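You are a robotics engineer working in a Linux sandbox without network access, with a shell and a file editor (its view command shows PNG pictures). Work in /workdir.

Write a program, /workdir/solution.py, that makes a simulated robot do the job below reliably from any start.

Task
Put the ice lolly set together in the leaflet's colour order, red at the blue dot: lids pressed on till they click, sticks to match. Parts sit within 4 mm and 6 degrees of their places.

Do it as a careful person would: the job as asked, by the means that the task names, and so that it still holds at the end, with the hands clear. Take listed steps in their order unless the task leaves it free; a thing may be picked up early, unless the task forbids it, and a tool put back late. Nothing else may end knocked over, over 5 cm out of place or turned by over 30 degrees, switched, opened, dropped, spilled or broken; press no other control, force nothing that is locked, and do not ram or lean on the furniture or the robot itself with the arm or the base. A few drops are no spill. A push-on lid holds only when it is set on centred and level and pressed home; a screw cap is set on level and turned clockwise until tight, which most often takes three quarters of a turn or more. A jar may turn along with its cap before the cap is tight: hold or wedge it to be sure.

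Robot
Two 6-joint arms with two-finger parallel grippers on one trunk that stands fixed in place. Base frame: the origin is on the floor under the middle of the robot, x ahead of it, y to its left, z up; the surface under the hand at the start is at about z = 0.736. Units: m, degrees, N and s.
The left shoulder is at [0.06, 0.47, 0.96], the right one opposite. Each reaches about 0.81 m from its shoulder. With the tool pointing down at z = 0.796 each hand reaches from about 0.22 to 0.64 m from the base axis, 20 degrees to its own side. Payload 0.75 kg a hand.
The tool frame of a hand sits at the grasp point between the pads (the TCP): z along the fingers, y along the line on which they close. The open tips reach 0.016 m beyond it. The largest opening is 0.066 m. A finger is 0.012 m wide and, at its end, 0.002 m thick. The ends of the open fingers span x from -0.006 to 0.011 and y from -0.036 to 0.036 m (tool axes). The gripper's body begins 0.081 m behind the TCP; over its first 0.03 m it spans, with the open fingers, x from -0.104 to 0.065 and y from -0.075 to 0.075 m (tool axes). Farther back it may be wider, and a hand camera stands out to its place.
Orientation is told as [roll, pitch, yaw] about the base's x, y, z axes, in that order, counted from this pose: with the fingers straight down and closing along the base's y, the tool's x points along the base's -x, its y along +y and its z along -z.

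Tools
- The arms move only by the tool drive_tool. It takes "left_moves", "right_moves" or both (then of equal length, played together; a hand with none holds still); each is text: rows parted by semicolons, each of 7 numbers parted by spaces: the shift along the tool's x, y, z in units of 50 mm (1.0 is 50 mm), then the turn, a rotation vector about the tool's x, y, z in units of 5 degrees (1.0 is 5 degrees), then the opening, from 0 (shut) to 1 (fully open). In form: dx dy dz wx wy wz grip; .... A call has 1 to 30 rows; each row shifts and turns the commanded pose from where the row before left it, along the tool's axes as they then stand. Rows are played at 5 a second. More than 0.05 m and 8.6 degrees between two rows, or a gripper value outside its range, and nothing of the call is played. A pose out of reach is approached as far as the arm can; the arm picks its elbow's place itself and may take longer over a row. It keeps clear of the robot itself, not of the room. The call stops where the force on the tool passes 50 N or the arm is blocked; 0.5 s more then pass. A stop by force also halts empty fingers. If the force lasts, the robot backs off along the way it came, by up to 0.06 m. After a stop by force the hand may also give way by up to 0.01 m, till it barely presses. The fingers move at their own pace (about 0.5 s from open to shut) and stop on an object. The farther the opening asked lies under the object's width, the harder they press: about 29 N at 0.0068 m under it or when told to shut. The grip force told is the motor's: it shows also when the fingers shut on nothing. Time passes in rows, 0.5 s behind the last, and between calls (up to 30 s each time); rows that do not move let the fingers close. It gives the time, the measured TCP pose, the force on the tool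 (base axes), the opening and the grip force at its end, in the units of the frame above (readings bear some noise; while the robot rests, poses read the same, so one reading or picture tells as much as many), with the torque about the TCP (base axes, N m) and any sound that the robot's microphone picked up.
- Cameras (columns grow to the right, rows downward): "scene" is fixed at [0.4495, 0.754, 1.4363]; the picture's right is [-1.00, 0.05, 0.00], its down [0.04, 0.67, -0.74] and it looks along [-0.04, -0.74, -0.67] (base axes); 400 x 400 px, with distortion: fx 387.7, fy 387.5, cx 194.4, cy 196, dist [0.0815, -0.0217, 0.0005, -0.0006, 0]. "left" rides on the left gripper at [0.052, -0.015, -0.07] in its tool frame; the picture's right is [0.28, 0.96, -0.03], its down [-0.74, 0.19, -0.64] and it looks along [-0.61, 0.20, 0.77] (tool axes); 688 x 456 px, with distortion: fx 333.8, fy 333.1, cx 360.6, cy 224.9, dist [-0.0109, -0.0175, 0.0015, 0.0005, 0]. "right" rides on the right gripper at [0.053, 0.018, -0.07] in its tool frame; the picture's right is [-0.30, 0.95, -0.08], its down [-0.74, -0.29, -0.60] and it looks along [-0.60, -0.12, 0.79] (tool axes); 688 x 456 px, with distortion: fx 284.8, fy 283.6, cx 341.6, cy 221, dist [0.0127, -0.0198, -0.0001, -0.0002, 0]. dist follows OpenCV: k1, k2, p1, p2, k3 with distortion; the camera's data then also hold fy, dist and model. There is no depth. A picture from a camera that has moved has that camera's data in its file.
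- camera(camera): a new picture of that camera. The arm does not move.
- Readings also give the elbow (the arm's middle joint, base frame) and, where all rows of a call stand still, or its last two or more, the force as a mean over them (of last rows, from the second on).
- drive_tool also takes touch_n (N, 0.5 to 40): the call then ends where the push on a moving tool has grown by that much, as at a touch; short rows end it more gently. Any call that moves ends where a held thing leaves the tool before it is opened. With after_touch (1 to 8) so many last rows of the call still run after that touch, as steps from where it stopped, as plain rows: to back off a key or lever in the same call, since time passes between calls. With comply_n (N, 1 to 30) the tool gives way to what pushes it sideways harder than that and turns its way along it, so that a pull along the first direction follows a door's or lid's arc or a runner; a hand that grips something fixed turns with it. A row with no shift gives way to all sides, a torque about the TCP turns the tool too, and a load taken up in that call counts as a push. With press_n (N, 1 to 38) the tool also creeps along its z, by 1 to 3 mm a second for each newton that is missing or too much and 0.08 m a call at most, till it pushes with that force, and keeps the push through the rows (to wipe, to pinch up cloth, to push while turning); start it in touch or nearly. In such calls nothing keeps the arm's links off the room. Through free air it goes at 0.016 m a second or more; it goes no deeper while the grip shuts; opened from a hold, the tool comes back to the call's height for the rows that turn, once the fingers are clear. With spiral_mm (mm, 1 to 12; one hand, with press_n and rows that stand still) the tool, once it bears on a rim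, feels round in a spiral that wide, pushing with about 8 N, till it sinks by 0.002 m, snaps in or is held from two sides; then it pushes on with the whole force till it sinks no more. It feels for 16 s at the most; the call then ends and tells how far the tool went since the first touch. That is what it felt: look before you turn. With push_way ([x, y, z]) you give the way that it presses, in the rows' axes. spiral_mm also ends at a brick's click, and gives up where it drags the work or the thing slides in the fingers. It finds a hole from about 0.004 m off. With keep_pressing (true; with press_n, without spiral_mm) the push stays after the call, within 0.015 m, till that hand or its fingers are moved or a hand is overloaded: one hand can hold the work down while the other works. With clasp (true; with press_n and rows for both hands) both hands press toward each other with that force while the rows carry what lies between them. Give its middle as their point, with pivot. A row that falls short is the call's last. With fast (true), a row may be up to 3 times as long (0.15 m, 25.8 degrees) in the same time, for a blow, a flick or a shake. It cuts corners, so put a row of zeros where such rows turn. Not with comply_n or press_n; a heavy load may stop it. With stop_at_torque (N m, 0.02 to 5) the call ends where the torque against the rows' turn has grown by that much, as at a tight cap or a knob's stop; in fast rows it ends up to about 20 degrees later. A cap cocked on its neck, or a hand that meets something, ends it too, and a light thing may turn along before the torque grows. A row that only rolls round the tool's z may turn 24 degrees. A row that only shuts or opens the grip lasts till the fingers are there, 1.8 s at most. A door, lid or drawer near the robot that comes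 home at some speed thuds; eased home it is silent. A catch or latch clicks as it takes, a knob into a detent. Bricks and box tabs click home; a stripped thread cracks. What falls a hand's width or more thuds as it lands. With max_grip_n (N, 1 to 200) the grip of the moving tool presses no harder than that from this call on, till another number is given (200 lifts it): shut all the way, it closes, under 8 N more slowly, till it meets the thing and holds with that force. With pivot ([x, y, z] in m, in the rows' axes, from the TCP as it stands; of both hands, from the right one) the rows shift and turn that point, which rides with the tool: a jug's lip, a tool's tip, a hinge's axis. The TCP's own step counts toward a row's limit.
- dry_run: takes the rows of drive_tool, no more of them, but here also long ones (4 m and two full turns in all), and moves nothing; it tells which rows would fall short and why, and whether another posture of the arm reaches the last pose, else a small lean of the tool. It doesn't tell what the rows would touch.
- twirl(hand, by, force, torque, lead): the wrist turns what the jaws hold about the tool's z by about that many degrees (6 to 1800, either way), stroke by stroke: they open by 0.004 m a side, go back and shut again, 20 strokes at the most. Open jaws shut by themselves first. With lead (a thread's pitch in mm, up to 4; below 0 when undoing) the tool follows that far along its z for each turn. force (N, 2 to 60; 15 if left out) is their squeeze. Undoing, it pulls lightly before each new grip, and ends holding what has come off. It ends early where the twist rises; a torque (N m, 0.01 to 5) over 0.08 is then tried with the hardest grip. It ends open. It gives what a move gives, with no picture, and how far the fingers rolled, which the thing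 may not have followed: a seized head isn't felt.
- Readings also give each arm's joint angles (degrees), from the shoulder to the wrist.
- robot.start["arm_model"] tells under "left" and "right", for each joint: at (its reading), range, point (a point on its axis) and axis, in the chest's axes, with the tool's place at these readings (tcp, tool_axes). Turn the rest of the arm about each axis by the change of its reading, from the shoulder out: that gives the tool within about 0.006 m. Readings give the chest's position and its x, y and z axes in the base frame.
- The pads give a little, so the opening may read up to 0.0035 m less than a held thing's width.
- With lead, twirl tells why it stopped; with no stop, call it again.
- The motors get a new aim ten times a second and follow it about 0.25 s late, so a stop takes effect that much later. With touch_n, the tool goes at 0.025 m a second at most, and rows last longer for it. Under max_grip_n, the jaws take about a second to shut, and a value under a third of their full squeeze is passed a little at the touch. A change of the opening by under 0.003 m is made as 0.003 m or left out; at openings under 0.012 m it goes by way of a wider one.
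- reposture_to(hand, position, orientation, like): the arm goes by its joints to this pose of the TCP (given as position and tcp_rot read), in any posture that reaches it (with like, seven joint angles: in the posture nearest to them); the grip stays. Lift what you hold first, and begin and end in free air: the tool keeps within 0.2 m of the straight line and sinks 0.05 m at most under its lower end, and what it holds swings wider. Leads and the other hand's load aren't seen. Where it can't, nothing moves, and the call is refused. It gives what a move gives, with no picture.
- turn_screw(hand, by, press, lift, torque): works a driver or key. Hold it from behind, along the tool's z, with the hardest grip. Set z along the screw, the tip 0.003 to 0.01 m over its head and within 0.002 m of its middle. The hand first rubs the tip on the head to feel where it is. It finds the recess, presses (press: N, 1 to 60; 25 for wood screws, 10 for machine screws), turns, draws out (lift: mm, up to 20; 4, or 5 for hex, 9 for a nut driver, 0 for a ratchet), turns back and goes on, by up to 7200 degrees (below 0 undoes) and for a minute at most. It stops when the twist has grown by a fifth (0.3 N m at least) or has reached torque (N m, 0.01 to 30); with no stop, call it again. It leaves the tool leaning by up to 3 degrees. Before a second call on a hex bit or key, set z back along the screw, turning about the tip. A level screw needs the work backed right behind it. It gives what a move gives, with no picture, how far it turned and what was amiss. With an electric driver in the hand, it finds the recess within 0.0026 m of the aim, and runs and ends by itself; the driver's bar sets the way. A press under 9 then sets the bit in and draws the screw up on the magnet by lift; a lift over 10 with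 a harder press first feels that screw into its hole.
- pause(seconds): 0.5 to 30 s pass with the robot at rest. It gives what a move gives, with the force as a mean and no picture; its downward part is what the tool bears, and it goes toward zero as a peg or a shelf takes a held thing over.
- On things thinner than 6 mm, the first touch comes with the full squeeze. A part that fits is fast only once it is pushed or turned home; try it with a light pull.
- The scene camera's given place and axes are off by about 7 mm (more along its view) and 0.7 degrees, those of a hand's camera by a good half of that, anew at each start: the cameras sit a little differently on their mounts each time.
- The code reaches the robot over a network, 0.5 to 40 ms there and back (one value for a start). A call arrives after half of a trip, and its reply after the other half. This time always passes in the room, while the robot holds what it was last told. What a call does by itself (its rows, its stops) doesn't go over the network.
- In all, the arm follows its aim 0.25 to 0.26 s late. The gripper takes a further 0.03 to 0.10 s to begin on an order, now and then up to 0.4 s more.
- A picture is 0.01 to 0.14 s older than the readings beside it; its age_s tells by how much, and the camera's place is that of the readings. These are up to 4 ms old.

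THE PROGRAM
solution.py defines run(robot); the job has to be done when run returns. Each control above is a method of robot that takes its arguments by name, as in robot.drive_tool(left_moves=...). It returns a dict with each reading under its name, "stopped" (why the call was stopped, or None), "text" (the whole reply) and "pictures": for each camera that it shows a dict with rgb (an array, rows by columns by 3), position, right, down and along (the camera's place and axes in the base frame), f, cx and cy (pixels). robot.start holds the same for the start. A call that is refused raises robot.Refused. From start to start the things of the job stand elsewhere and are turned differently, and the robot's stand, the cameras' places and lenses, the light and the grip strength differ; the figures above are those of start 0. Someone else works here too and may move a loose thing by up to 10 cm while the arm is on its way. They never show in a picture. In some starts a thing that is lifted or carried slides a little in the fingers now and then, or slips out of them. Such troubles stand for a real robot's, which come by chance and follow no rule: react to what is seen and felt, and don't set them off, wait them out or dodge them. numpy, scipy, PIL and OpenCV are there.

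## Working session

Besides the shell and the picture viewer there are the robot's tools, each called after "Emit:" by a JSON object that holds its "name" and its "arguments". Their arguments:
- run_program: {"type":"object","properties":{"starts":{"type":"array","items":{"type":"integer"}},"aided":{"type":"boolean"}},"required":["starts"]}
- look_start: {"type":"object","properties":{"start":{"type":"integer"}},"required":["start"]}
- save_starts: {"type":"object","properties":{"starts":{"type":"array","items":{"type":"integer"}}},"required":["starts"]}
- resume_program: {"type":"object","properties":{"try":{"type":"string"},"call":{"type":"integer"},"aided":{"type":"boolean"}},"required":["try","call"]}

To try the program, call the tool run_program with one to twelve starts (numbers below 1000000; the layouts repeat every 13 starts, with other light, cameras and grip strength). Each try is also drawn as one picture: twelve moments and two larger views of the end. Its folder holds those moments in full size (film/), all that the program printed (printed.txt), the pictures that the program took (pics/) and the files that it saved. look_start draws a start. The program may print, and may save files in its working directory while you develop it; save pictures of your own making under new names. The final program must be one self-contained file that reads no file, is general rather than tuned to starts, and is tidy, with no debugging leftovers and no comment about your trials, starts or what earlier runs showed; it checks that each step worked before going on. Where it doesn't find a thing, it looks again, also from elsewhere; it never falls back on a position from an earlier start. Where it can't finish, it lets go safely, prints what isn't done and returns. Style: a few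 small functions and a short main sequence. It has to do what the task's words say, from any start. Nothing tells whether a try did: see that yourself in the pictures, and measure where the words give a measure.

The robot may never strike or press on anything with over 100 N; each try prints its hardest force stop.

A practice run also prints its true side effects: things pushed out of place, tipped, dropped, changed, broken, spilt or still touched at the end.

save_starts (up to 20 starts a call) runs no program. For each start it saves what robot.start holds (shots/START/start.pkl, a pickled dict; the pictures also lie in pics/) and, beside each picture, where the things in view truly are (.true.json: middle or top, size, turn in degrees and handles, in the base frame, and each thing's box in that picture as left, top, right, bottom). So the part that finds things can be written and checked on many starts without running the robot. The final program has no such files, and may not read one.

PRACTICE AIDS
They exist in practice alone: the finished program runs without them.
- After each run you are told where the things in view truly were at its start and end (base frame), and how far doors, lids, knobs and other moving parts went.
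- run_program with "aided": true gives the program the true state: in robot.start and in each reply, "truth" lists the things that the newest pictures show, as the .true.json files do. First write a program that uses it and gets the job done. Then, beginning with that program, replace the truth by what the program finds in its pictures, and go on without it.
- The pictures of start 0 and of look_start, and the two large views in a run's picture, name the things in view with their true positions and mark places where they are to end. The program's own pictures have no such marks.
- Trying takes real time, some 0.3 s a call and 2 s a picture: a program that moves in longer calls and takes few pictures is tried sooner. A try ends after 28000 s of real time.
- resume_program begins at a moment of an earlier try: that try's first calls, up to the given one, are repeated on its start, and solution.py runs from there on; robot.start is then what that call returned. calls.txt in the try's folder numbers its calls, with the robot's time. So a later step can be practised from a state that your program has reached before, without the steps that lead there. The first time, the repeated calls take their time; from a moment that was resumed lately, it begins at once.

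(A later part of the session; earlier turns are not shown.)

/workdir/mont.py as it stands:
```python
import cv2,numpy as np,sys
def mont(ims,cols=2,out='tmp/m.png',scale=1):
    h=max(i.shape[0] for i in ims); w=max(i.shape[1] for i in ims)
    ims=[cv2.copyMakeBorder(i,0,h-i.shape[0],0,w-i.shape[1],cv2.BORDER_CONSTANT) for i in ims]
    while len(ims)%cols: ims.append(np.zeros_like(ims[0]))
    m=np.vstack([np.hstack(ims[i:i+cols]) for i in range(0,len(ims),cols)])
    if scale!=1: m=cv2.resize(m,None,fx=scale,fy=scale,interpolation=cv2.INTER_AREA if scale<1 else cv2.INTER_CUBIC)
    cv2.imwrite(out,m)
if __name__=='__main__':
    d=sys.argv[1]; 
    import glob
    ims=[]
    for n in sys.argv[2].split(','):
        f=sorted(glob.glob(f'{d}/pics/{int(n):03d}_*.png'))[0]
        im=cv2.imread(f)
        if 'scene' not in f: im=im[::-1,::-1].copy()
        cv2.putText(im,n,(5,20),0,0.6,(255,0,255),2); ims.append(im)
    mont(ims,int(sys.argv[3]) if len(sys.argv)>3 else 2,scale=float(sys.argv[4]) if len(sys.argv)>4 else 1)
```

View /workdir/tmp/m2.png

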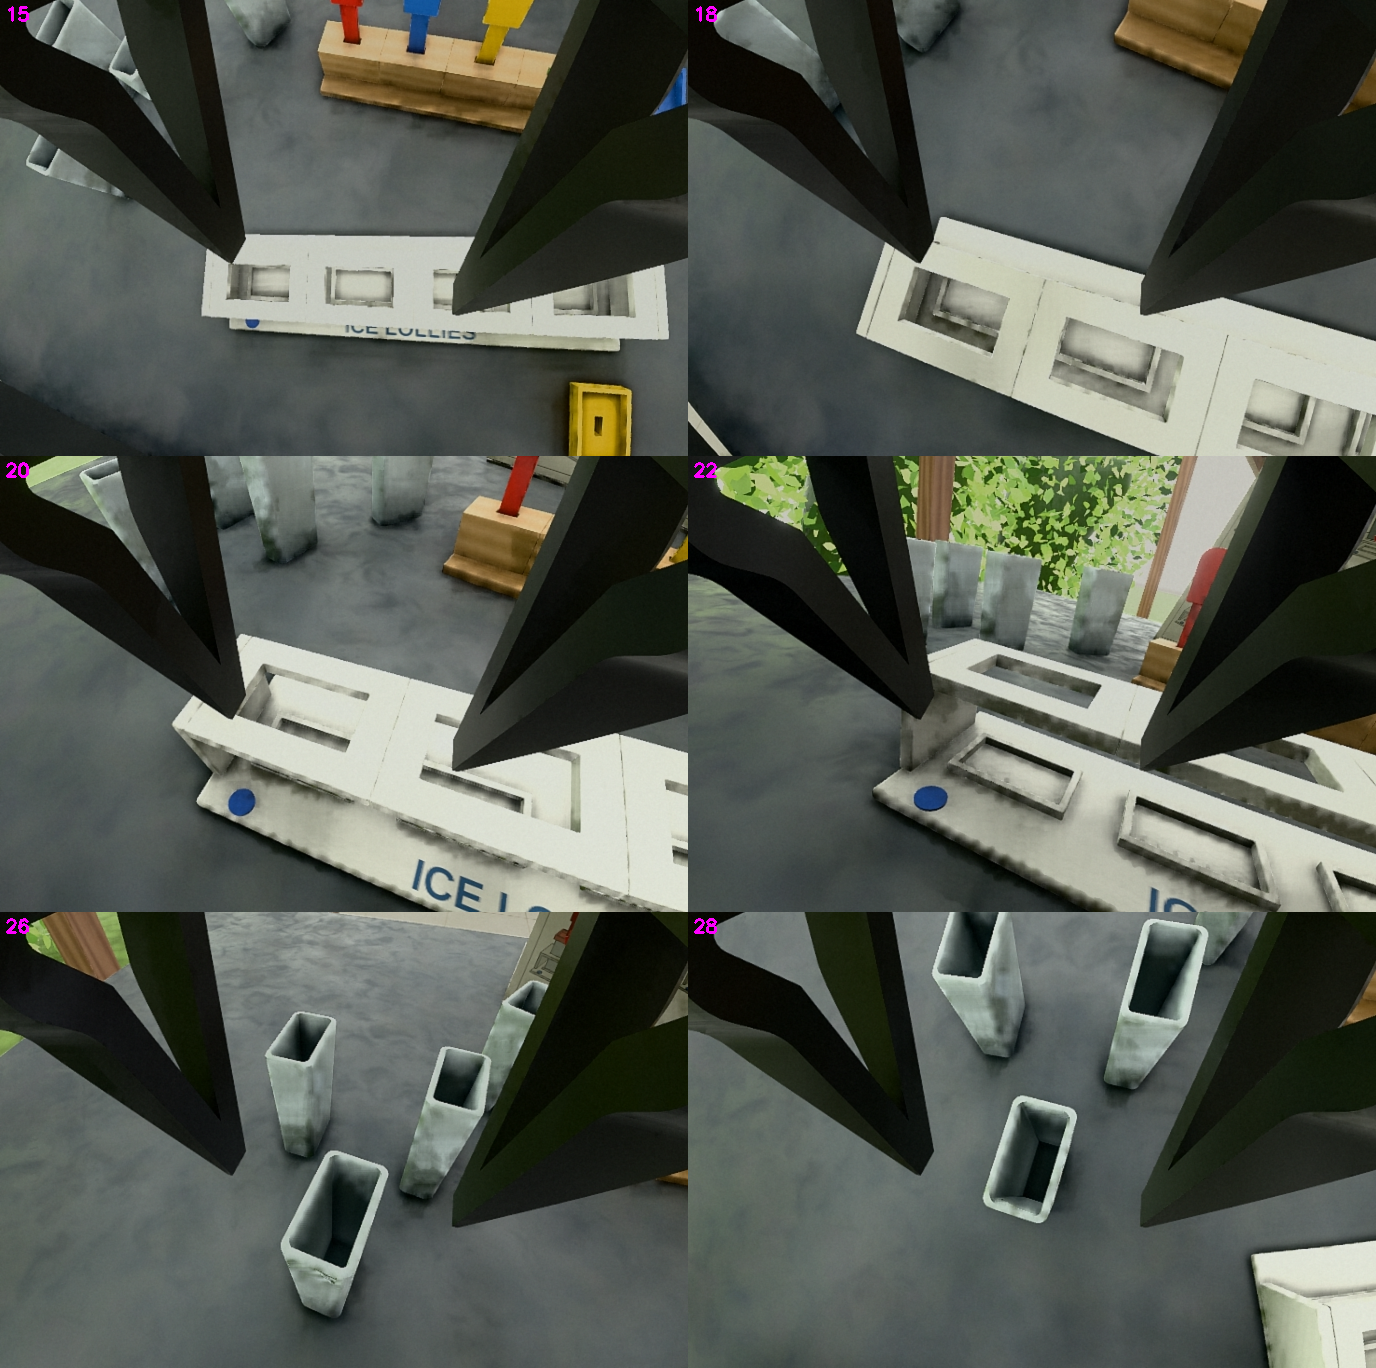

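View /workdir/tmp/m.png

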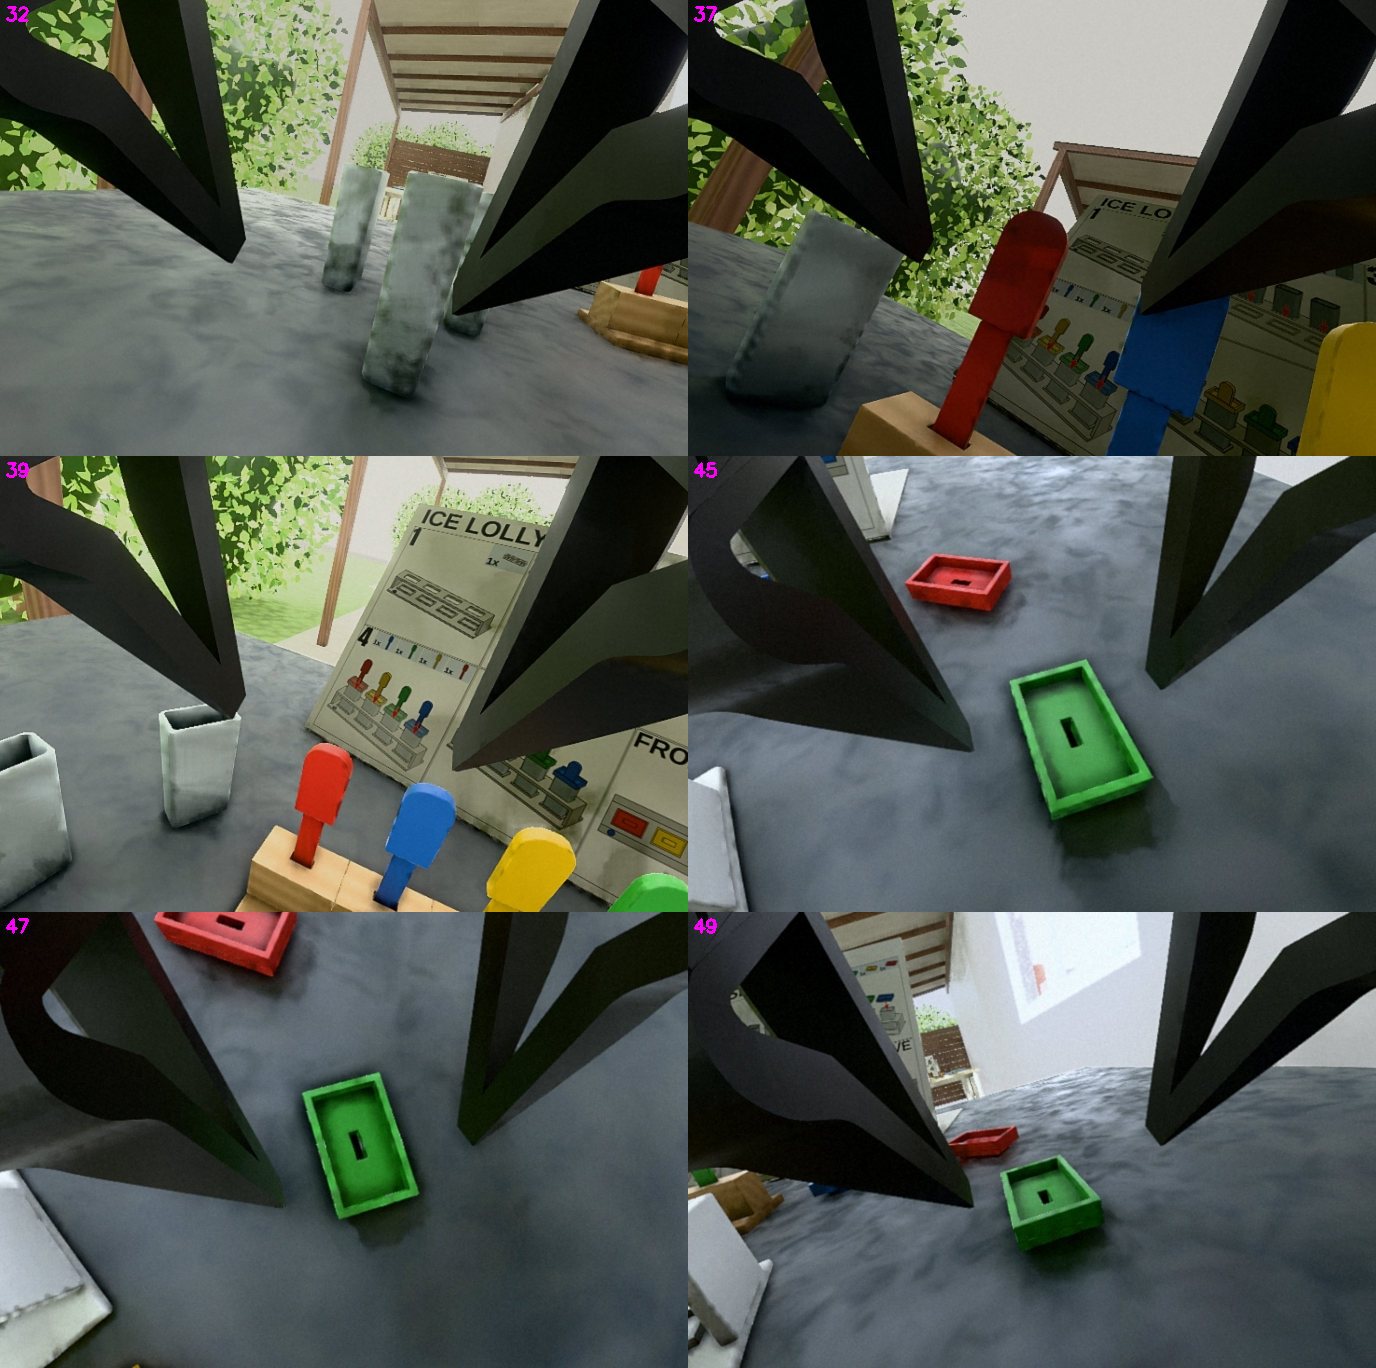

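```bash
cd /workdir; cat > kin.py <<'EOF'
import numpy as np
from scipy.spatial.transform import Rotation as Rot
D=np.pi/180
R0=np.diag([-1.,1,-1])
def Rz(a): c,s=np.cos(a),np.sin(a); return np.array([[c,-s,0],[s,c,0],[0,0,1.]])
def Ry(a): c,s=np.cos(a),np.sin(a); return np.array([[c,0,s],[0,1.,0],[-s,0,c]])
def Rx(a): c,s=np.cos(a),np.sin(a); return np.array([[1.,0,0],[0,c,-s],[0,s,c]])
def pose(R=np.eye(3),p=(0,0,0)):
    T=np.eye(4);T[:3,:3]=R;T[:3,3]=p;return T
def rot(r,p,y): return Rot.from_euler('xyz',[r,p,y],degrees=True).as_matrix()@R0
def rpy(R): return Rot.from_matrix(R@R0).as_euler('xyz',degrees=True)
inv=np.linalg.inv
def expo(v): return pose(Rot.from_rotvec(v[3:]).as_matrix(),v[:3])
def logo(T): return np.r_[T[:3,3],Rot.from_matrix(T[:3,:3]).as_rotvec()]
SH={'left':np.array([0.06,0.47,0.96]),'right':np.array([0.06,-0.47,0.96])}
UP=np.array([0.05955,0,0.3]);FORE=0.3;HAND=0.1997
def fk(side,q):
    A=Rz(q[0])@Ry(q[1]);B=A@Ry(q[2]);R=B@Rz(q[3])@Ry(q[4])@Rz(q[5])
    return pose(R,SH[side]+A@UP+B[:,2]*FORE+R[:,2]*HAND)
def ik(side,T):
    c=T[:3,3]-HAND*T[:3,2]-SH[side];L=np.linalg.norm(UP);d=np.linalg.norm(c)
    if d>L+FORE-1e-4: return None
    az=np.arctan2(c[1],c[0]);e=np.arctan2(np.hypot(c[0],c[1]),c[2])
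    up=e-np.arccos((L*L+d*d-FORE**2)/(2*L*d));fo=e+np.arccos((FORE**2+d*d-L*L)/(2*FORE*d))
    sh=up-np.arctan2(UP[0],UP[2])
    W=(Rz(az)@Ry(fo)).T@T[:3,:3]
    return np.array([az,sh,fo-sh,np.arctan2(W[1,2],W[0,2]),np.arccos(np.clip(W[2,2],-1,1)),np.arctan2(W[2,1],-W[2,0])])
def read_pose(r,side): return pose(rot(*r[side+'_tcp_rot']),r[side+'_position'])
EOF
python3 -c "
from kin import *
import pickle
np.set_printoptions(suppress=True,precision=4,linewidth=170)
for s in range(20):
    st=pickle.load(open(f'shots/{s}/start.pkl','rb'))
    for side in ('left','right'):
        m=st['arm_model'][side];P=np.array(m['point']);T=read_pose(st,side)
        pic=st['pictures'][side];C=pose(np.array([pic['right'],pic['down'],pic['along']]).T,pic['position']);M=inv(T)@C
        if s<13: print(s,side[0],T[:3,3],(ik(side,T)/D).round(1),np.delete(m['at'],2).round(1),'cam',M[:3,3].round(3),M[:3,2].round(2),pic['f'],pic['rgb'].shape[:2])
    if s<2: print(st['chest position'],P[1],np.linalg.norm(P[3]-P[1]),np.linalg.norm(P[5]-P[3]),np.linalg.norm(m['tcp']-P[5]))
"
```

```text
0 l [0.3767 0.1785 0.9958] [-42.6  15.2  82.2  -0.1  83.5 -42.4] [42.6 15.1 82.2  0.1 83.5 42.3] cam [ 0.052 -0.016 -0.069] [-0.61  0.2   0.77] 333.8 (456, 688)
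0 r [ 0.2636 -0.1175  1.0743] [60.  10.2 74.2 -0.1 96.5 59.8] [60.  10.2 74.3  0.  96.5 59.7] cam [ 0.054  0.017 -0.068] [-0.6  -0.12  0.79] 284.8 (456, 688)
[-0.0, 0.0, 0.96] [ 0.06 -0.47  0.  ] 0.3058696454373987 0.29997268208955297 0.19972466047035858
1 l [0.3507 0.0184 0.9533] [-57.2  40.8  48.3   0.   92.1 -56.9] [57.2 40.9 48.1 -0.  92.2 56.8] cam [ 0.056 -0.015 -0.069] [-0.59  0.08  0.8 ] 291.1 (456, 688)
1 r [ 0.3751 -0.3157  1.0695] [26.1 -1.1 89.6  0.  92.3 25.9] [26.1 -1.2 89.6  0.  92.3 25.9] cam [ 0.055  0.01  -0.068] [-0.58 -0.09  0.81] 278.6 (456, 688)
[-0.0001, -0.0001, 0.9599] [ 0.06 -0.47  0.  ] 0.30580624584857646 0.3000686754727991 0.19981801720565645
2 l [0.2652 0.1146 1.0644] [-60.   10.8  75.3   0.   95.  -59.9] [60.  10.8 75.3  0.  95.  59.8] cam [ 0.049 -0.008 -0.066] [-0.61  0.2   0.77] 314.4 (456, 688)
2 r [ 0.3137 -0.1621  1.0477] [50.5  8.2 82.   0.1 90.7 50.2] [50.5  8.2 82.   0.1 90.7 50.2] cam [ 0.053  0.013 -0.069] [-0.56 -0.12  0.82] 276.3 (456, 688)
3 l [0.3278 0.1309 1.0063] [-51.7  15.3  80.    0.1  85.6 -51.6] [51.7 15.3 80.  -0.  85.7 51.5] cam [ 0.05  -0.011 -0.067] [-0.63  0.15  0.77] 251.8 (456, 688)
3 r [ 0.4058 -0.2582  1.0206] [31.5  9.8 85.   0.1 86.1 31.2] [31.4  9.8 85.   0.1 86.1 31.2] cam [ 0.048  0.018 -0.067] [-0.51 -0.17  0.85] 259.4 (456, 688)
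4 l [0.3596 0.213  1.061 ] [-40.7   7.5  80.4   0.1  93.1 -40.6] [40.6  7.5 80.4 -0.1 93.1 40.5] cam [ 0.055 -0.02  -0.072] [-0.51  0.2   0.84] 316.3 (456, 688)
4 r [ 0.3398 -0.0907  1.0024] [53.6 23.6 68.2 -0.  89.1 53.4] [53.6 23.6 68.2  0.  89.2 53.3] cam [ 0.054  0.02  -0.069] [-0.64 -0.11  0.76] 268.3 (456, 688)
5 l [0.3421 0.0836 0.9674] [-53.9  25.9  71.2   0.1  84.  -53.6] [53.9 25.8 71.3  0.  84.  53.6] cam [ 0.053 -0.012 -0.067] [-0.52  0.09  0.85] 240.7 (456, 688)
5 r [ 0.368  -0.2468  0.9955] [36.   5.7 95.3 -0.1 79.9 35.9] [36.   5.7 95.4 -0.  79.8 35.9] cam [ 0.048  0.01  -0.066] [-0.52 -0.14  0.84] 309.1 (456, 688)
6 l [0.3475 0.2321 1.0721] [-39.6   3.3  83.7   0.   93.9 -39.5] [39.6  3.3 83.7  0.  94.  39.5] cam [ 0.048 -0.013 -0.071] [-0.54  0.16  0.82] 282.8 (456, 688)
6 r [ 0.2804 -0.0659  1.039 ] [61.4 21.3 64.8  0.1 94.9 61.1] [61.4 21.3 64.7  0.1 95.  61. ] cam [ 0.053  0.016 -0.067] [-0.58 -0.17  0.8 ] 248.9 (456, 688)
7 l [0.3511 0.2265 1.0836] [-40.    4.6  79.8   0.1  96.3 -39.9] [40.   4.7 79.8 -0.1 96.3 39.8] cam [ 0.051 -0.017 -0.07 ] [-0.55  0.1   0.83] 242.9 (456, 688)
7 r [ 0.284  -0.0478  1.0384] [62.1 25.6 58.1 -0.1 97.3 61.9] [62.1 25.5 58.2 -0.  97.2 61.8] cam [ 0.056  0.008 -0.067] [-0.5  -0.17  0.85] 249.2 (456, 688)
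8 l [0.3267 0.1327 1.0132] [-51.7  14.8  79.5  -0.   86.7 -51.4] [51.7 14.8 79.3  0.  86.8 51.4] cam [ 0.05  -0.019 -0.067] [-0.51  0.19  0.84] 267.8 (456, 688)
8 r [ 0.3846 -0.1588  0.9668] [43.8 19.9 80.8  0.  80.3 43.5] [43.8 19.9 80.8  0.1 80.3 43.4] cam [ 0.046  0.015 -0.066] [-0.54 -0.21  0.81] 309.8 (456, 688)
9 l [0.3751 0.1821 1.0123] [-42.5  14.1  80.6   0.2  86.2 -42.4] [42.5 14.1 80.6 -0.1 86.2 42.3] cam [ 0.053 -0.013 -0.068] [-0.56  0.11  0.82] 310.8 (456, 688)
9 r [ 0.3137 -0.1605  1.0338] [50.6  8.6 84.1  0.2 88.2 50.4] [50.6  8.6 84.2  0.2 88.2 50.3] cam [ 0.052  0.014 -0.064] [-0.63 -0.1   0.77] 341.7 (456, 688)
10 l [0.3588 0.6763 1.0489] [34.6  1.9 89.9 -0.  89.9 34.5] [-34.6   1.9  89.9   0.   90.1 -34.5] cam [ 0.047 -0.008 -0.067] [-0.63  0.12  0.77] 317.6 (456, 688)
10 r [ 0.3169 -0.155   1.02  ] [50.8  9.9 85.  -0.1 85.8 50.6] [50.8  9.9 84.9 -0.  85.9 50.6] cam [ 0.054  0.008 -0.067] [-0.63 -0.2   0.76] 305.9 (456, 688)
11 l [0.3485 0.2299 1.0744] [-39.7   3.7  82.7  -0.1  94.4 -39.6] [39.7  3.8 82.6  0.1 94.5 39.5] cam [ 0.049 -0.017 -0.068] [-0.62  0.11  0.78] 310.9 (456, 688)
11 r [ 0.3454 -0.0672  0.9976] [54.6 28.9 60.5  0.2 91.6 54.3] [54.6 28.9 60.4  0.2 91.7 54.3] cam [ 0.045  0.017 -0.066] [-0.61 -0.23  0.76] 273.0 (456, 688)
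12 l [0.3146 0.7296 1.0647] [45.5  1.9 86.8  0.  92.9 45.4] [-45.5   1.9  86.9  -0.   92.9 -45.5] cam [ 0.046 -0.009 -0.066] [-0.57  0.12  0.82] 287.8 (456, 688)
12 r [ 0.3403 -0.0908  1.0278] [53.5 23.8 62.9  0.1 94.3 53.2] [53.5 23.9 62.8  0.1 94.4 53.2] cam [ 0.049  0.018 -0.069] [-0.61 -0.19  0.77] 339.9 (456, 688)
```

```bash
cd /workdir; cat > explib.py <<'EOF'
import pickle, time
np.set_printoptions(suppress=True,precision=4,linewidth=200)
LOG=[]
LIM=np.array([[-170,-100,6,-170,8,-170],[170,66,170,170,120,170]])*D
def save(): pickle.dump(LOG,open('log.pkl','wb'))
class Arm:
    def __init__(s,robot,side):
        s.r=robot; s.side=side; s.last=robot.start; s.grip=1.0
        s.cmd=s.read(); s.q=ik(side,s.cmd)
    def read(s): return read_pose(s.last,s.side)
    def play(s,poses,tag='',**kw):
        rows=[]
        for T in poses:
            v=logo(inv(s.cmd)@T); s.cmd=T
            rows.append(list(v[:3]/0.05)+list(v[3:]/D/5)+[s.grip])
        for k in range(0,len(rows),30):
            s.last=s.r.drive_tool(**{s.side+'_moves':';'.join(' '.join('%.5f'%v for v in r) for r in rows[k:k+30])},**kw)
            extra=[l for l in s.last['text'].split('\n') if not l.startswith(('left','right','chest','t:'))]
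            if extra or s.last['stopped']: print('EXTRA',tag,s.last['stopped'],extra)
        s.q=ik(s.side,s.cmd)
        LOG.append(dict(kind='move',tag=tag,side=s.side,cmd=s.cmd,r={k:v for k,v in s.last.items() if k!='pictures'}))
    def joints(s,q,tag='',hold=0,**kw):
        n=1
        while True:
            P=[fk(s.side,s.q+(q-s.q)*k/n) for k in range(n+1)]
            v=np.array([logo(inv(a)@b) for a,b in zip(P,P[1:])])
            if np.linalg.norm(v[:,:3],axis=1).max()<0.035 and np.linalg.norm(v[:,3:],axis=1).max()<8*D: break
            n+=1
        s.play(P[1:]+P[-1:]*hold,tag,**kw)
    def line(s,T,step=0.03,tag='',hold=0,**kw):
        A=s.cmd;v=logo(inv(A)@T);n=int(max(1,np.ceil(np.linalg.norm(v[:3])/step),np.ceil(np.linalg.norm(v[3:])/(8*D))))
        s.play([A@expo(v*k/n) for k in range(1,n+1)]+[T]*hold,tag,**kw)
    def snap(s,tag='',cam=None):
        r=s.r.camera(camera=cam or s.side)
        LOG.append(dict(kind='pic',tag=tag,side=cam or s.side,cmd=s.cmd,read=s.read(),r=r,pic=r['pictures'][cam or s.side],width=s.last[s.side+'_width']))
        return r['pictures'][cam or s.side]
def campose(pic): return pose(np.array([pic['right'],pic['down'],pic['along']]).T,pic['position'])
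EOF
cat > body.py <<'EOF'
def run(robot):
    arms=[Arm(robot,'left'),Arm(robot,'right')]
    st=[t for t in robot.start['truth'] if t['name']=='lolly stand'][0]; c=np.array(st['centre'])
    LOG.append(dict(kind='start',r=robot.start))
    park=np.array([0,0,85,0,90,0])*D
    for a in arms: a.joints(park,'park')
    rng=np.random.default_rng(1)
    for a in arms:
        M=inv(read_pose(robot.start,a.side))@campose(robot.start['pictures'][a.side])
        Q=[]
        while len(Q)<26:
            p=np.array([c[0],c[1],0])+rng.uniform([-0.2,-0.3,0.9],[0.2,0.3,1.0])
            if not 0.25<p[0]<0.58: continue
            d=p-SH[a.side];az=np.arctan2(d[1],d[0])+rng.uniform(-1.2,1.2)
            T=pose(Rz(az)@Ry(np.pi-rng.uniform(-10,42)*D)@Rz(rng.uniform(-np.pi,np.pi)),p)
            q=ik(a.side,T)
            if q is None or (q<LIM[0]).any() or (q>LIM[1]).any() or q[4]<30*D: continue
            C=T@M; hit=C[:3,3]+C[:3,2]*(0.79-C[2,3])/C[2,2]
            if C[2,2]>-0.6 or np.linalg.norm(hit[:2]-c[:2])>0.06: continue
            Q.append(q)
        Q.sort(key=lambda q:q[5])
        for q in Q:
            a.joints(q,'view',hold=2); a.snap('view')
            print(a.side,(q/D).round(1),((ik(a.side,a.read())-q)/D).round(2))
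        q=Q[13]; a.joints(q,'stair0')
        for j in range(6):
            for k,s in enumerate([1]*8+[-1]*16+[1]*8):
                q=q.copy();q[j]+=s*0.25*D; a.joints(q,'stair%d'%j)
                if a.side=='left' and k%4==3: a.snap('stair%d'%j)
        a.joints(park,'park')
    save()
EOF
cat kin.py explib.py body.py > solution.py
```

```text
(no output)
```

Emit:
{"name": "run_program", "arguments": {"starts": [0,4,9], "aided": true}}

```text
start 0: the program ran to its end; ended at 397 s after 543 calls; force stops 0; side effects: none; picture: runs/003_start0/film.png
truly, at the start (base frame, m): lolly stand middle [0.361, 0.069, 0.763], turned -76.0 degrees; lolly mould middle [0.496, 0.402, 0.782], turned -5.0 degrees; red lolly stick middle [0.548, 0.163, 0.802], turned -91.0 degrees; lolly mould middle [0.576, 0.262, 0.782], turned 148.0 degrees; yellow lolly stick middle [0.546, 0.057, 0.802], turned -91.0 degrees; lolly mould middle [0.395, 0.359, 0.782], turned -9.0 degrees; green lolly stick middle [0.545, 0.004, 0.802], turned -91.0 degrees; lolly mould middle [0.481, 0.313, 0.782], turned 172.0 degrees; blue lolly stick middle [0.547, 0.11, 0.802], turned -91.0 degrees; red drip lid middle [0.505, -0.21, 0.745], turned 46.0 degrees; yellow drip lid middle [0.301, -0.084, 0.745], turned -168.0 degrees; green drip lid middle [0.376, -0.219, 0.745], turned -9.0 degrees; blue drip lid middle [0.556, -0.083, 0.745], turned 3.0 degrees; stick holder middle [0.545, 0.083, 0.757], turned -91.0 degrees
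truly, at the end (base frame, m): lolly stand middle [0.361, 0.069, 0.763], turned -76.0 degrees; lolly mould middle [0.496, 0.402, 0.782], turned -5.0 degrees; red lolly stick middle [0.548, 0.163, 0.802], turned -91.0 degrees; lolly mould middle [0.576, 0.262, 0.782], turned 148.0 degrees; yellow lolly stick middle [0.546, 0.057, 0.802], turned -91.0 degrees; lolly mould middle [0.395, 0.359, 0.782], turned -9.0 degrees; green lolly stick middle [0.545, 0.004, 0.802], turned -91.0 degrees; lolly mould middle [0.481, 0.313, 0.782], turned 172.0 degrees; blue lolly stick middle [0.547, 0.11, 0.802], turned -91.0 degrees; red drip lid middle [0.505, -0.21, 0.745], turned 46.0 degrees; yellow drip lid middle [0.301, -0.084, 0.745], turned -168.0 degrees; green drip lid middle [0.376, -0.219, 0.745], turned -9.0 degrees; blue drip lid middle [0.556, -0.083, 0.745], turned 3.0 degrees
13.2  55.6 126.3] [ 0.27 -0.66  0.79 -0.26 -0.16 -0.05]
left [-43.1  49.4  30.8   0.3  99.9 126.9] [-0.05 -0.19  0.21  0.14  0.05 -0.06]
left [-31.4  27.   67.6  -4.3  77.4 142.2] [-0.22  1.53 -0.55 -0.04  0.09 -0.71]
left [-29.1  10.9  94.2 -16.   57.5 152.7] [-0.45  0.62  0.24  0.32 -0.21 -0.7 ]
left [-42.   43.7  44.3  -1.5  80.2 157.5] [-0.23 -0.33  0.16 -0.01  0.18 -0.23]
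right [  42.3   52.1   45.5   34.4   60.7 -165.2] [ 0.13 -1.12  1.8   0.16 -0.15 -0.14]
right [  47.6   34.6   56.2    2.7   72.3 -132.6] [-0.24  1.83 -1.14  0.52  0.28 -0.32]
right [  40.4   29.8   78.4   15.9   42.9 -132.3] [-0.05  1.92 -1.48  0.09  1.33 -0.16]
right [  45.1   27.5   73.6    1.5   61.5 -112.5] [-0.17  1.49  0.11  0.54 -0.07 -0.55]
right [ 56.2  29.   80.9 -12.8  48.8 -82.3] [ 0.14  0.03 -0.92  0.33  0.64 -0.6 ]
right [ 58.   41.8  48.5 -11.9  81.8 -74.3] [-0.15  0.14 -0.39  0.23  0.3  -0.53]
right [ 49.6  29.2  61.8   0.1  87.7 -56.8] [-0.02  1.39 -0.35 -0.2  -0.11 -0.06]
right [ 59.4  54.7  26.1  -4.4 103.4 -45.5] [ 0.12  2.47 -5.19  0.09  2.62 -0.62]
right [ 50.9  49.   37.3   2.5  99.  -37.9] [-0.17  3.31 -3.54  0.23  1.74  0.01]
right [ 54.1  46.5  35.4   2.4 102.7 -33.4] [-0.15  3.44 -2.93  0.23  1.47 -0.19]
right [ 63.5  32.3  68.9  -7.8  73.  -33.2] [ 0.01  2.36 -2.22  0.19  1.35 -0.23]
right [ 52.1  17.3  83.3   5.2  76.1 -19.5] [-0.05  1.84 -1.09 -0.03 -0.09 -0.16]
right [ 59.6  20.3  86.1   2.1  67.9 -15.2] [-0.2   0.14 -1.25  0.29  0.76 -0.59]
right [58.8 27.  73.   0.9 79.2 -4. ] [-0.07  0.21 -0.33  0.23  0.13 -0.15]
right [65.7 27.9 63.5 -3.1 95.6 -3.5] [-0.17  0.05 -0.18 -0.    0.01 -0.31]
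right [56.2 31.2 69.9  2.1 73.9 -0.8] [ 0.05 -0.3  -0.09 -0.06 -0.1  -0.09]
right [ 65.2  10.1 100.8  -2.   54.4  21.5] [-0.02  1.37 -1.18  0.08  0.74 -0.34]
right [66.1 28.4 73.2  1.3 68.3 23.3] [-0.3   0.13 -0.52 -0.2   0.44 -0.46]
right [51.7 33.8 70.4 36.5 57.6 51.5] [-0.24  0.1  -0.13 -0.16  0.58 -0.3 ]
right [ 73.4  50.7  36.6 -11.5  84.8  84.2] [-0.04 -0.14  0.45  0.15 -0.5  -0.24]
right [63.2 29.8 69.2 11.1 67.3 89.6] [-0.15  1.43 -0.38 -0.34  0.1  -0.18]
right [ 53.5  45.4  56.4  32.4  51.7 124.4] [-0.08  0.31 -0.88 -0.59  1.04  0.43]
right [ 66.2  18.8  89.6   2.   30.  126.2] [-0.21  1.38 -0.68  0.73  0.55 -0.54]
right [ 60.3  32.6  73.7  12.2  46.8 136. ] [ 0.15 -0.33  0.5  -0.22 -0.06  0.  ]
right [ 48.5  46.4  51.2  28.   65.4 136.9] [-0.2   0.16 -0.63 -0.01  0.57 -0.02]
right [ 58.1  30.4  73.4  20.1  46.4 137.4] [-0.02  1.38 -0.32  0.07  0.28 -0.1 ]

start 4: the program ran to its end; ended at 410 s after 542 calls; force stops 0; side effects: none; picture: runs/003_start4/film.png
truly, at the start (base frame, m): lolly stand middle [0.377, 0.064, 0.756], turned -89.0 degrees; lolly mould middle [0.662, 0.074, 0.773], turned -87.0 degrees; red lolly stick middle [0.542, 0.073, 0.793], turned 77.0 degrees; lolly mould middle [0.492, 0.346, 0.773], turned 164.0 degrees; yellow lolly stick middle [0.55, 0.019, 0.793], turned -99.0 degrees; lolly mould middle [0.628, 0.296, 0.773], turned -168.0 degrees; green lolly stick middle [0.575, 0.166, 0.793], turned -99.0 degrees; lolly mould middle [0.538, 0.26, 0.773], turned -157.0 degrees; blue lolly stick middle [0.564, 0.117, 0.793], turned 81.0 degrees; red drip lid middle [0.451, -0.197, 0.739], turned -111.0 degrees; yellow drip lid middle [0.568, -0.176, 0.739], turned 98.0 degrees; green drip lid middle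 [0.581, -0.296, 0.739], turned 41.0 degrees; blue drip lid middle [0.51, -0.092, 0.739], turned 111.0 degrees; stick holder middle [0.561, 0.093, 0.75], turned -99.0 degrees
truly, at the end (base frame, m): lolly stand middle [0.377, 0.064, 0.756], turned -89.0 degrees; lolly mould middle [0.662, 0.074, 0.773], turned -87.0 degrees; red lolly stick middle [0.542, 0.073, 0.793], turned 77.0 degrees; lolly mould middle [0.492, 0.346, 0.773], turned 164.0 degrees; yellow lolly stick middle [0.55, 0.019, 0.793], turned -99.0 degrees; lolly mould middle [0.628, 0.296, 0.773], turned -168.0 degrees; green lolly stick middle [0.575, 0.166, 0.793], turned -99.0 degrees; lolly mould middle [0.538, 0.26, 0.773], turned -157.0 degrees; blue lolly stick middle [0.564, 0.117, 0.793], turned 81.0 degrees; red drip lid middle [0.451, -0.197, 0.739], turned -111.0 degrees; yellow drip lid middle [0.568, -0.176, 0.739], turned 98.0 degrees; green drip lid middle [0.581, -0.296, 0.739], turned 41.0 degrees; blue drip lid middle [0.51, -0.092, 0.739], turned 111.0 degrees
8.7 152.1] [-0.33  0.86  0.69  0.18 -0.27 -0.44]
left [-37.6  45.2  49.7  -7.6  89.1 168.1] [-0.04 -0.26  0.31 -0.28 -0.11 -0.04]
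right [  41.    54.3   41.3   33.7   62.3 -163.8] [-0.13  0.06 -0.45 -0.16  0.75  0.53]
right [  46.1   36.5   52.8    2.7   73.7 -132.5] [-0.15  1.31 -0.39  0.28 -0.02 -0.22]
right [  39.    31.4   75.6   15.5   44.  -131.8] [-0.17  1.42 -0.82  0.13  0.76 -0.32]
right [  53.4   39.1   67.1   -4.4   41.8 -123.1] [ 0.05  0.06 -0.54  0.46  0.81 -0.55]
right [  43.5   29.1   70.9    1.5   62.6 -112.5] [-0.14  1.36 -0.23  0.39 -0.18 -0.36]
right [ 54.5  30.1  79.  -12.6  49.5 -82.5] [ 0.1   0.47 -0.07  0.09  0.47 -0.45]
right [ 56.4  43.6  45.2 -11.8  83.2 -74.7] [-0.14 -0.66  0.62 -0.09 -0.37 -0.04]
right [ 43.8  35.4  50.7   0.5  90.7 -73.6] [ 0.01  1.41 -0.64  0.02 -0.09  0.07]
right [ 56.6  31.6  71.7  -7.7  71.2 -68.5] [ 0.11  1.92 -1.17  0.15  0.28 -0.08]
right [ 66.9  42.9  64.1 -41.1  54.1 -62.6] [ 0.01 -0.48  0.34  0.25  0.25 -0.15]
right [ 41.3  32.2  57.9   0.7  92.4 -61.6] [ 0.05  1.52 -0.1   0.14 -0.13 -0.1 ]
right [ 50.6  17.4  82.5  -7.   75.7 -60.4] [ 0.01  0.73 -0.22  0.37  0.31 -0.31]
right [ 47.9  30.9  58.9   0.1  88.9 -56.8] [ 0.14 -0.29 -0.28 -0.13  0.51 -0.14]
right [ 57.8  59.3  17.1  -4.5 107.8 -45.8] [ 0.2   0.62 -1.24  0.01  0.41 -0.15]
right [ 49.3  51.9  31.8   2.5 101.7 -37.7] [-0.15  0.83  0.89 -0.01 -0.45 -0.53]
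right [ 52.4  49.2  30.3   2.4 105.1 -33.3] [ 0.01  0.82 -0.14  0.1   0.24 -0.12]
right [ 60.8  23.7  85.3 -12.   66.5 -31.4] [-0.04  1.28 -0.26 -0.01  0.07 -0.21]
right [ 50.1  18.4  81.6   5.2  76.7 -19.4] [ 0.24  0.48  1.06  0.01 -0.66 -0.13]
right [ 57.6  21.   84.9   2.1  68.3 -15.2] [-0.15 -1.01  0.16  0.17  0.06 -0.29]
right [56.9 27.9 71.6  0.9 79.8 -4. ] [-0.02 -0.62  0.67 -0.04 -0.35 -0.56]
right [63.7 28.5 62.4 -3.1 96.  -3.6] [ 0.2  -1.02  1.91  0.05 -1.19  0.01]
right [49.2 33.  77.4 40.8 51.  69.7] [ 0.16 -0.48 -0.4  -0.18  0.43 -0.04]
right [ 52.1  46.4  54.7  32.1  52.4 125. ] [-0.07 -0.51  0.64  0.05 -0.2  -0.28]
right [ 58.7  33.2  72.6  12.1  47.3 136.2] [ 0.39  1.3  -0.01 -0.04 -0.14 -0.02]
right [ 56.5  31.   72.3  19.9  46.8 137.7] [ 0.38  1.41  0.33 -0.49 -0.07  0.1 ]
right [ 47.1  47.8  48.5  27.7  66.5 137.7] [ 0.04  0.12 -0.88 -0.54  0.61  0.67]
EXTRA park stopped in row 18 (right hand): the arm was blocked; the commanded pose is now the measured one ['stops so far: 1', 'stopped in row 18 (right hand): the arm was blocked; the commanded pose is now the measured one']

start 9: the program ran to its end; ended at 408 s after 542 calls; force stops 0; side effects: none; picture: runs/003_start9/film.png
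truly, at the start (base frame, m): lolly stand middle [0.44, 0.054, 0.769], turned 92.0 degrees; lolly mould middle [0.372, 0.316, 0.787], turned -179.0 degrees; red lolly stick middle [0.569, 0.046, 0.807], turned -100.0 degrees; lolly mould middle [0.336, 0.173, 0.787], turned -57.0 degrees; yellow lolly stick middle [0.551, -0.054, 0.807], turned -100.0 degrees; lolly mould middle [0.505, 0.263, 0.787], turned 132.0 degrees; green lolly stick middle [0.581, 0.096, 0.807], turned -100.0 degrees; lolly mould middle [0.527, 0.16, 0.787], turned -24.0 degrees; blue lolly stick middle [0.563, -0.005, 0.807], turned -100.0 degrees; red drip lid middle [0.372, -0.176, 0.752], turned 164.0 degrees; yellow drip lid middle [0.57, -0.146, 0.752], turned 88.0 degrees; green drip lid middle [0.568, -0.348, 0.752], turned 159.0 degrees; blue drip lid middle [0.467, -0.14, 0.752], turned 164.0 degrees; stick holder middle [0.566, 0.021, 0.763], turned -100.0 degrees; leaflet middle [0.775, 0.094, 0.879], turned -83.0 degrees
truly, at the end (base frame, m): lolly stand middle [0.44, 0.054, 0.769], turned 92.0 degrees; lolly mould middle [0.372, 0.316, 0.787], turned -179.0 degrees; red lolly stick middle [0.569, 0.046, 0.807], turned -100.0 degrees; lolly mould middle [0.336, 0.173, 0.787], turned -57.0 degrees; yellow lolly stick middle [0.551, -0.054, 0.807], turned -100.0 degrees; lolly mould middle [0.505, 0.263, 0.787], turned 132.0 degrees; green lolly stick middle [0.581, 0.096, 0.807], turned -100.0 degrees; lolly mould middle [0.527, 0.16, 0.787], turned -24.0 degrees; blue lolly stick middle [0.563, -0.005, 0.807], turned -100.0 degrees; red drip lid middle [0.372, -0.176, 0.752], turned 164.0 degrees; yellow drip lid middle [0.57, -0.146, 0.752], turned 88.0 degrees;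 green drip lid middle [0.568, -0.348, 0.752], turned 159.0 degrees; blue drip lid middle [0.467, -0.14, 0.752], turned 164.0 degrees
34.   76.1  35.5  55.6  99.6] [-0.08 -0.32 -0.45 -0.12  0.55 -0.08]
left [-38.4  15.1  88.8   3.4  53.1 109.4] [ 0.01  1.22 -0.66 -0.08  0.36  0.25]
left [-32.3  49.3  27.1  -1.  102.  119.2] [ 0.03  0.93 -2.21 -0.03  1.32 -0.33]
left [-48.   49.   43.7  14.1  81.3 132.2] [-0.02  1.5   0.04 -0.06 -0.32 -0.17]
left [-26.5  25.3  72.6 -14.6  64.3 149.6] [ 0.2   1.54 -0.57 -0.08  0.27  0.13]
right [  34.8   40.5   59.5   13.7   50.7 -129. ] [-0.05 -0.21  0.4   0.01  0.28  0.07]
right [  48.5   47.1   52.3   -3.9   48.6 -123.8] [ 0.28  0.01 -0.48  0.2   0.9  -0.2 ]
right [  42.3   52.9   26.5    3.5   93.2 -104. ] [ 0.08  1.04 -2.17 -0.05  1.32 -0.  ]
right [ 67.8  47.2  50.9 -41.4  76.6 -88.7] [ 0.18  2.07 -1.51  0.42  0.78 -0.61]
right [ 49.   37.1  66.7 -11.6  54.6 -84.2] [-0.07  1.73 -0.92 -0.05  0.89 -0.25]
right [ 50.5  38.9  58.9  -7.4  76.7 -69.4] [-0.04  0.04 -0.25 -0.15  0.39 -0.17]
right [ 47.4  39.5  56.7   5.8  91.1 -33.9] [ 0.35 -0.18 -0.08 -0.33  0.22 -0.01]
right [ 61.2  18.4  80.1 -22.9  75.5 -32.7] [ 0.03  1.11 -0.4   0.11  0.27 -0.2 ]
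right [ 54.5  46.4  46.9   1.5  84.7 -29.9] [ 0.07 -0.46  0.49 -0.17  0.03 -0.2 ]
right [ 52.4  10.5  92.6  -0.4  72.3 -23. ] [ 0.13  1.41 -1.23  0.03  0.89 -0.12]
right [56.8 20.3 82.7 -3.9 75.3 -5.4] [-0.01 -0.84  0.75 -0.02 -0.37 -0.17]
right [50.5 34.5 60.4  0.9 84.3 -3.9] [ 0.09 -0.54  0.5  -0.26 -0.08 -0.08]
right [ 56.6  34.8  51.8  -3.2 100.3  -3.9] [-0.07 -0.64  0.72  0.14 -0.27 -0.  ]
right [51.2 17.  79.9  4.  79.9  3.8] [-0.08  0.67  0.41 -0.22 -0.15 -0.43]
right [ 65.1  20.2  89.6 -15.3  63.1  16.5] [ 0.19 -0.27 -0.37 -0.09  0.13  0.36]
right [ 53.2  16.9 102.2  36.1  43.1  22.6] [-0.01  1.17 -0.6  -0.43  0.43  0.2 ]
right [57.8 33.5 64.6  1.2 71.9 23.5] [-0.23 -0.01 -0.47 -0.02  0.64  0.01]
right [59.3 18.8 99.4 35.1 32.9 41.3] [-0.1   1.2  -0.46 -0.84  0.16  0.25]
right [65.  39.4 52.  -1.  87.9 61. ] [-0.08 -0.04 -0.14 -0.25  0.21 -0.32]
right [44.1 38.3 68.  38.6 53.9 73.5] [-0.07  1.45 -1.15 -0.76  0.8   0.55]
right [ 63.7  51.9  26.    9.9  82.  106. ] [ 0.2   0.66 -1.3  -0.06  0.77  0.16]
right [ 58.6  23.1  82.9   1.9  32.4 126.4] [ 0.14  1.74 -0.72 -0.32  0.36  0.07]
right [ 65.4  33.9  71.7  -5.8  45.3 137.5] [-0.14  0.07 -0.06  0.04  0.21 -0.25]
right [ 51.2  36.4  63.   18.6  50.5 139.7] [-0.14 -0.83  1.13 -0.2  -0.42 -0.16]
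right [ 42.5  62.1  21.   25.7  78.2 144.3] [-0.26  0.35 -0.88 -0.43  0.55  0.02]
right [ 54.3  51.   28.3   0.1  63.5 162.1] [ 0.08  1.89 -0.6   0.14  0.96 -0.36]
```

```bash
cd /workdir; grep -h EXTRA runs/003_*/printed.txt; cat > an1.py <<'EOF'
from kin import *
import pickle
import matplotlib; matplotlib.use('Agg'); import matplotlib.pyplot as plt
fig,ax=plt.subplots(6,6,figsize=(16,13))
for i,s in enumerate([0,4,9]):
    L=pickle.load(open(f'runs/003_start{s}/log.pkl','rb'))
    for k,side in enumerate(['left','right']):
        for j in range(6):
            E=[e for e in L if e['kind']=='move' and e['side']==side and e['tag']=='stair%d'%j]
            c=np.array([ik(side,e['cmd']) for e in E])/D; m=np.array([ik(side,read_pose(e['r'],side)) for e in E])/D
            a=ax[i*2+k,j]; a.plot(c[:,j]-c[0,j],m[:,j]-c[0,j],'.-'); a.plot([-2,2],[-2,2],'k:'); a.set_title(f'{s} {side} j{j}',fontsize=8)
plt.tight_layout();plt.savefig('tmp/m.png',dpi=75)
EOF
python3 an1.py
```

```text
EXTRA park stopped in row 18 (right hand): the arm was blocked; the commanded pose is now the measured one ['stops so far: 1', 'stopped in row 18 (right hand): the arm was blocked; the commanded pose is now the measured one']Traceback (most recent call last):
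  File "/workdir/an1.py", line 3, in <module>
    import matplotlib; matplotlib.use('Agg'); import matplotlib.pyplot as plt
    ^^^^^^^^^^^^^^^^^
ModuleNotFoundError: No module named 'matplotlib'
```

```bash
cd /workdir; cat > an1.py <<'EOF'
from kin import *
import pickle
np.set_printoptions(suppress=True,precision=2,linewidth=250)
for i,s in enumerate([0,4]):
    L=pickle.load(open(f'runs/003_start{s}/log.pkl','rb'))
    for k,side in enumerate(['left','right']):
        for j in range(6):
            E=[e for e in L if e['kind']=='move' and e['side']==side and e['tag']=='stair%d'%j]
            c=np.array([ik(side,e['cmd']) for e in E])/D; m=np.array([ik(side,read_pose(e['r'],side)) for e in E])/D
            print(s,side[0],j,' '.join('%d'%round(v*100) for v in (m-c)[:,j]))
L=pickle.load(open(f'runs/003_start4/log.pkl','rb'))
E=[e for e in L if e['kind']=='move'];print(ik('right',E[-2]['cmd'])/D,E[-1]['r']['text'])
EOF
python3 an1.py; pip list 2>/dev/null | head -30; which gcc g++ cc
```

```text
0 l 0 3 -23 -15 -33 -40 -28 -19 -28 -11 19 18 31 18 17 2 21 27 19 19 23 29 12 11 36 41 19 -4 -17 -20 -3 -16 -10 -16
0 l 1 20 -6 -31 -54 -79 -82 -84 -81 -56 -32 -4 19 44 46 40 58 50 51 52 63 50 61 49 64 26 0 -28 -52 -57 -76 -82 -83
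0 l 2 -30 -14 -32 -10 -24 -30 -65 -46 -21 1 27 52 35 35 49 10 35 22 21 21 18 44 19 26 -1 -28 -50 -30 -40 -36 -36 -39
0 l 3 61 21 28 36 14 -11 15 -3 22 56 15 32 57 106 66 92 71 72 112 81 55 39 64 40 15 -10 54 29 -15 55 29 -3
0 l 4 -14 -34 -23 -50 -20 -43 1 -34 -8 17 12 30 2 27 54 12 37 19 24 12 39 64 28 59 34 -8 -7 -32 -57 -1 -26 10
0 l 5 -32 -61 -3 -3 -28 -38 -76 -7 18 -58 -5 20 -60 -38 13 38 -28 -9 34 -36 -9 16 -83 -58 -93 -35 -60 -12 -19 -44 5 -20
0 r 0 -23 -16 -14 -32 -23 -28 -22 -18 -16 9 15 8 19 18 13 -1 1 -4 -4 -2 10 5 13 10 1 -25 -29 -42 -35 -26 -23 0 -21
0 r 1 97 73 54 29 1 -17 -24 -15 10 36 57 76 101 129 149 148 149 161 147 165 129 160 151 155 125 96 72 51 23 4 -21 -8
0 r 2 -44 -55 -94 -72 -102 -85 -76 -82 -54 -28 -34 -59 -49 -26 -14 -33 -4 5 3 0 -13 9 35 16 -10 -35 -38 -37 -42 -50 -62 -70
0 r 3 -32 -17 -11 -37 -11 -35 -21 5 0 26 20 16 10 35 -1 24 -2 23 -3 12 37 11 35 8 -17 10 -5 -30 -25 1 -24 -49
0 r 4 28 3 18 7 22 33 8 2 25 50 59 86 60 85 39 67 59 23 49 74 49 74 41 66 41 -8 3 -14 12 -13 10 -12
0 r 5 -9 6 -19 -13 -39 -39 -44 -38 7 2 27 22 13 38 22 16 1 26 11 -5 20 -8 17 2 -23 -8 -33 -27 -11 -36 -34 -31
4 l 0 -1 -27 -46 -24 -39 -39 -37 -33 -27 -2 23 8 19 23 6 -3 3 -8 -24 -24 -19 -8 -8 -5 -2 -26 -28 -28 -45 -37 -41 -45 -50
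4 l 1 33 9 -19 -44 -58 -57 -52 -31 -7 16 40 65 74 93 104 77 98 103 85 102 73 89 80 94 70 49 18 -4 -29 -54 -49 -48
4 l 2 -25 -45 -11 -25 -40 -23 -44 -26 -7 23 48 70 62 82 63 60 37 36 36 40 39 46 61 57 37 11 -16 -25 -46 -48 -30 -13
4 l 3 7 26 1 17 -6 13 -12 7 32 58 50 55 37 63 52 77 60 42 44 69 64 46 40 57 32 6 35 10 26 1 28 3
4 l 4 -9 -5 -12 -38 -44 -38 -42 -39 8 33 9 34 -4 22 0 13 25 -22 1 26 -2 23 0 25 1 10 -15 0 -25 -8 -33 -39
4 l 5 -34 -59 -54 -79 -70 -52 -78 -61 -36 -11 -29 -4 -23 2 -27 -13 -20 -39 -14 -32 -7 -36 -11 -19 -44 -47 -72 -53 -67 -60 -53 -67Traceback (most recent call last):
  File "/workdir/an1.py", line 9, in <module>
    c=np.array([ik(side,e['cmd']) for e in E])/D; m=np.array([ik(side,read_pose(e['r'],side)) for e in E])/D
                                                    ~~~~~~~~^^^^^^^^^^^^^^^^^^^^^^^^^^^^^^^^^^^^^^^^^^^^^^
ValueError: setting an array element with a sequence. The requested array has an inhomogeneous shape after 1 dimensions. The detected shape was (33,) + inhomogeneous part.
which: no gcc in (/usr/local/sbin:/usr/local/bin:/usr/sbin:/usr/bin:/sbin:/bin)
which: no g++ in (/usr/local/sbin:/usr/local/bin:/usr/sbin:/usr/bin:/sbin:/bin)
which: no cc in (/usr/local/sbin:/usr/local/bin:/usr/sbin:/usr/bin:/sbin:/bin)
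```

```bash
cd /workdir; cat > an2.py <<'EOF'
from kin import *
import pickle,cv2
from mont import mont
ims=[]
for s in [0,4,9]:
    L=pickle.load(open(f'runs/003_start{s}/log.pkl','rb'))
    P=[e for e in L if e['kind']=='pic' and e['tag']=='view']
    for k in (12,35): ims.append(P[k]['pic']['rgb'][::-1,::-1,::-1].copy())
mont(ims,2)
L=pickle.load(open(f'runs/003_start4/log.pkl','rb'))
E=[e for e in L if e['kind']=='move'];print(ik('right',E[-2]['cmd'])/D,E[-2]['r']['right_joint angles'],E[-1]['r']['right_joint angles'])
EOF
python3 an2.py
```

```text
[ 57.7842134   59.32352832  17.12984189  -4.5265855  107.76608054
 -45.83865792] [57.9, 65.2, 0.0, 8.0, -4.9, 112.2, -46.5] [-0.7, 48.8, 0.0, 1.6, 1.9, 126.7, 0.1]
```

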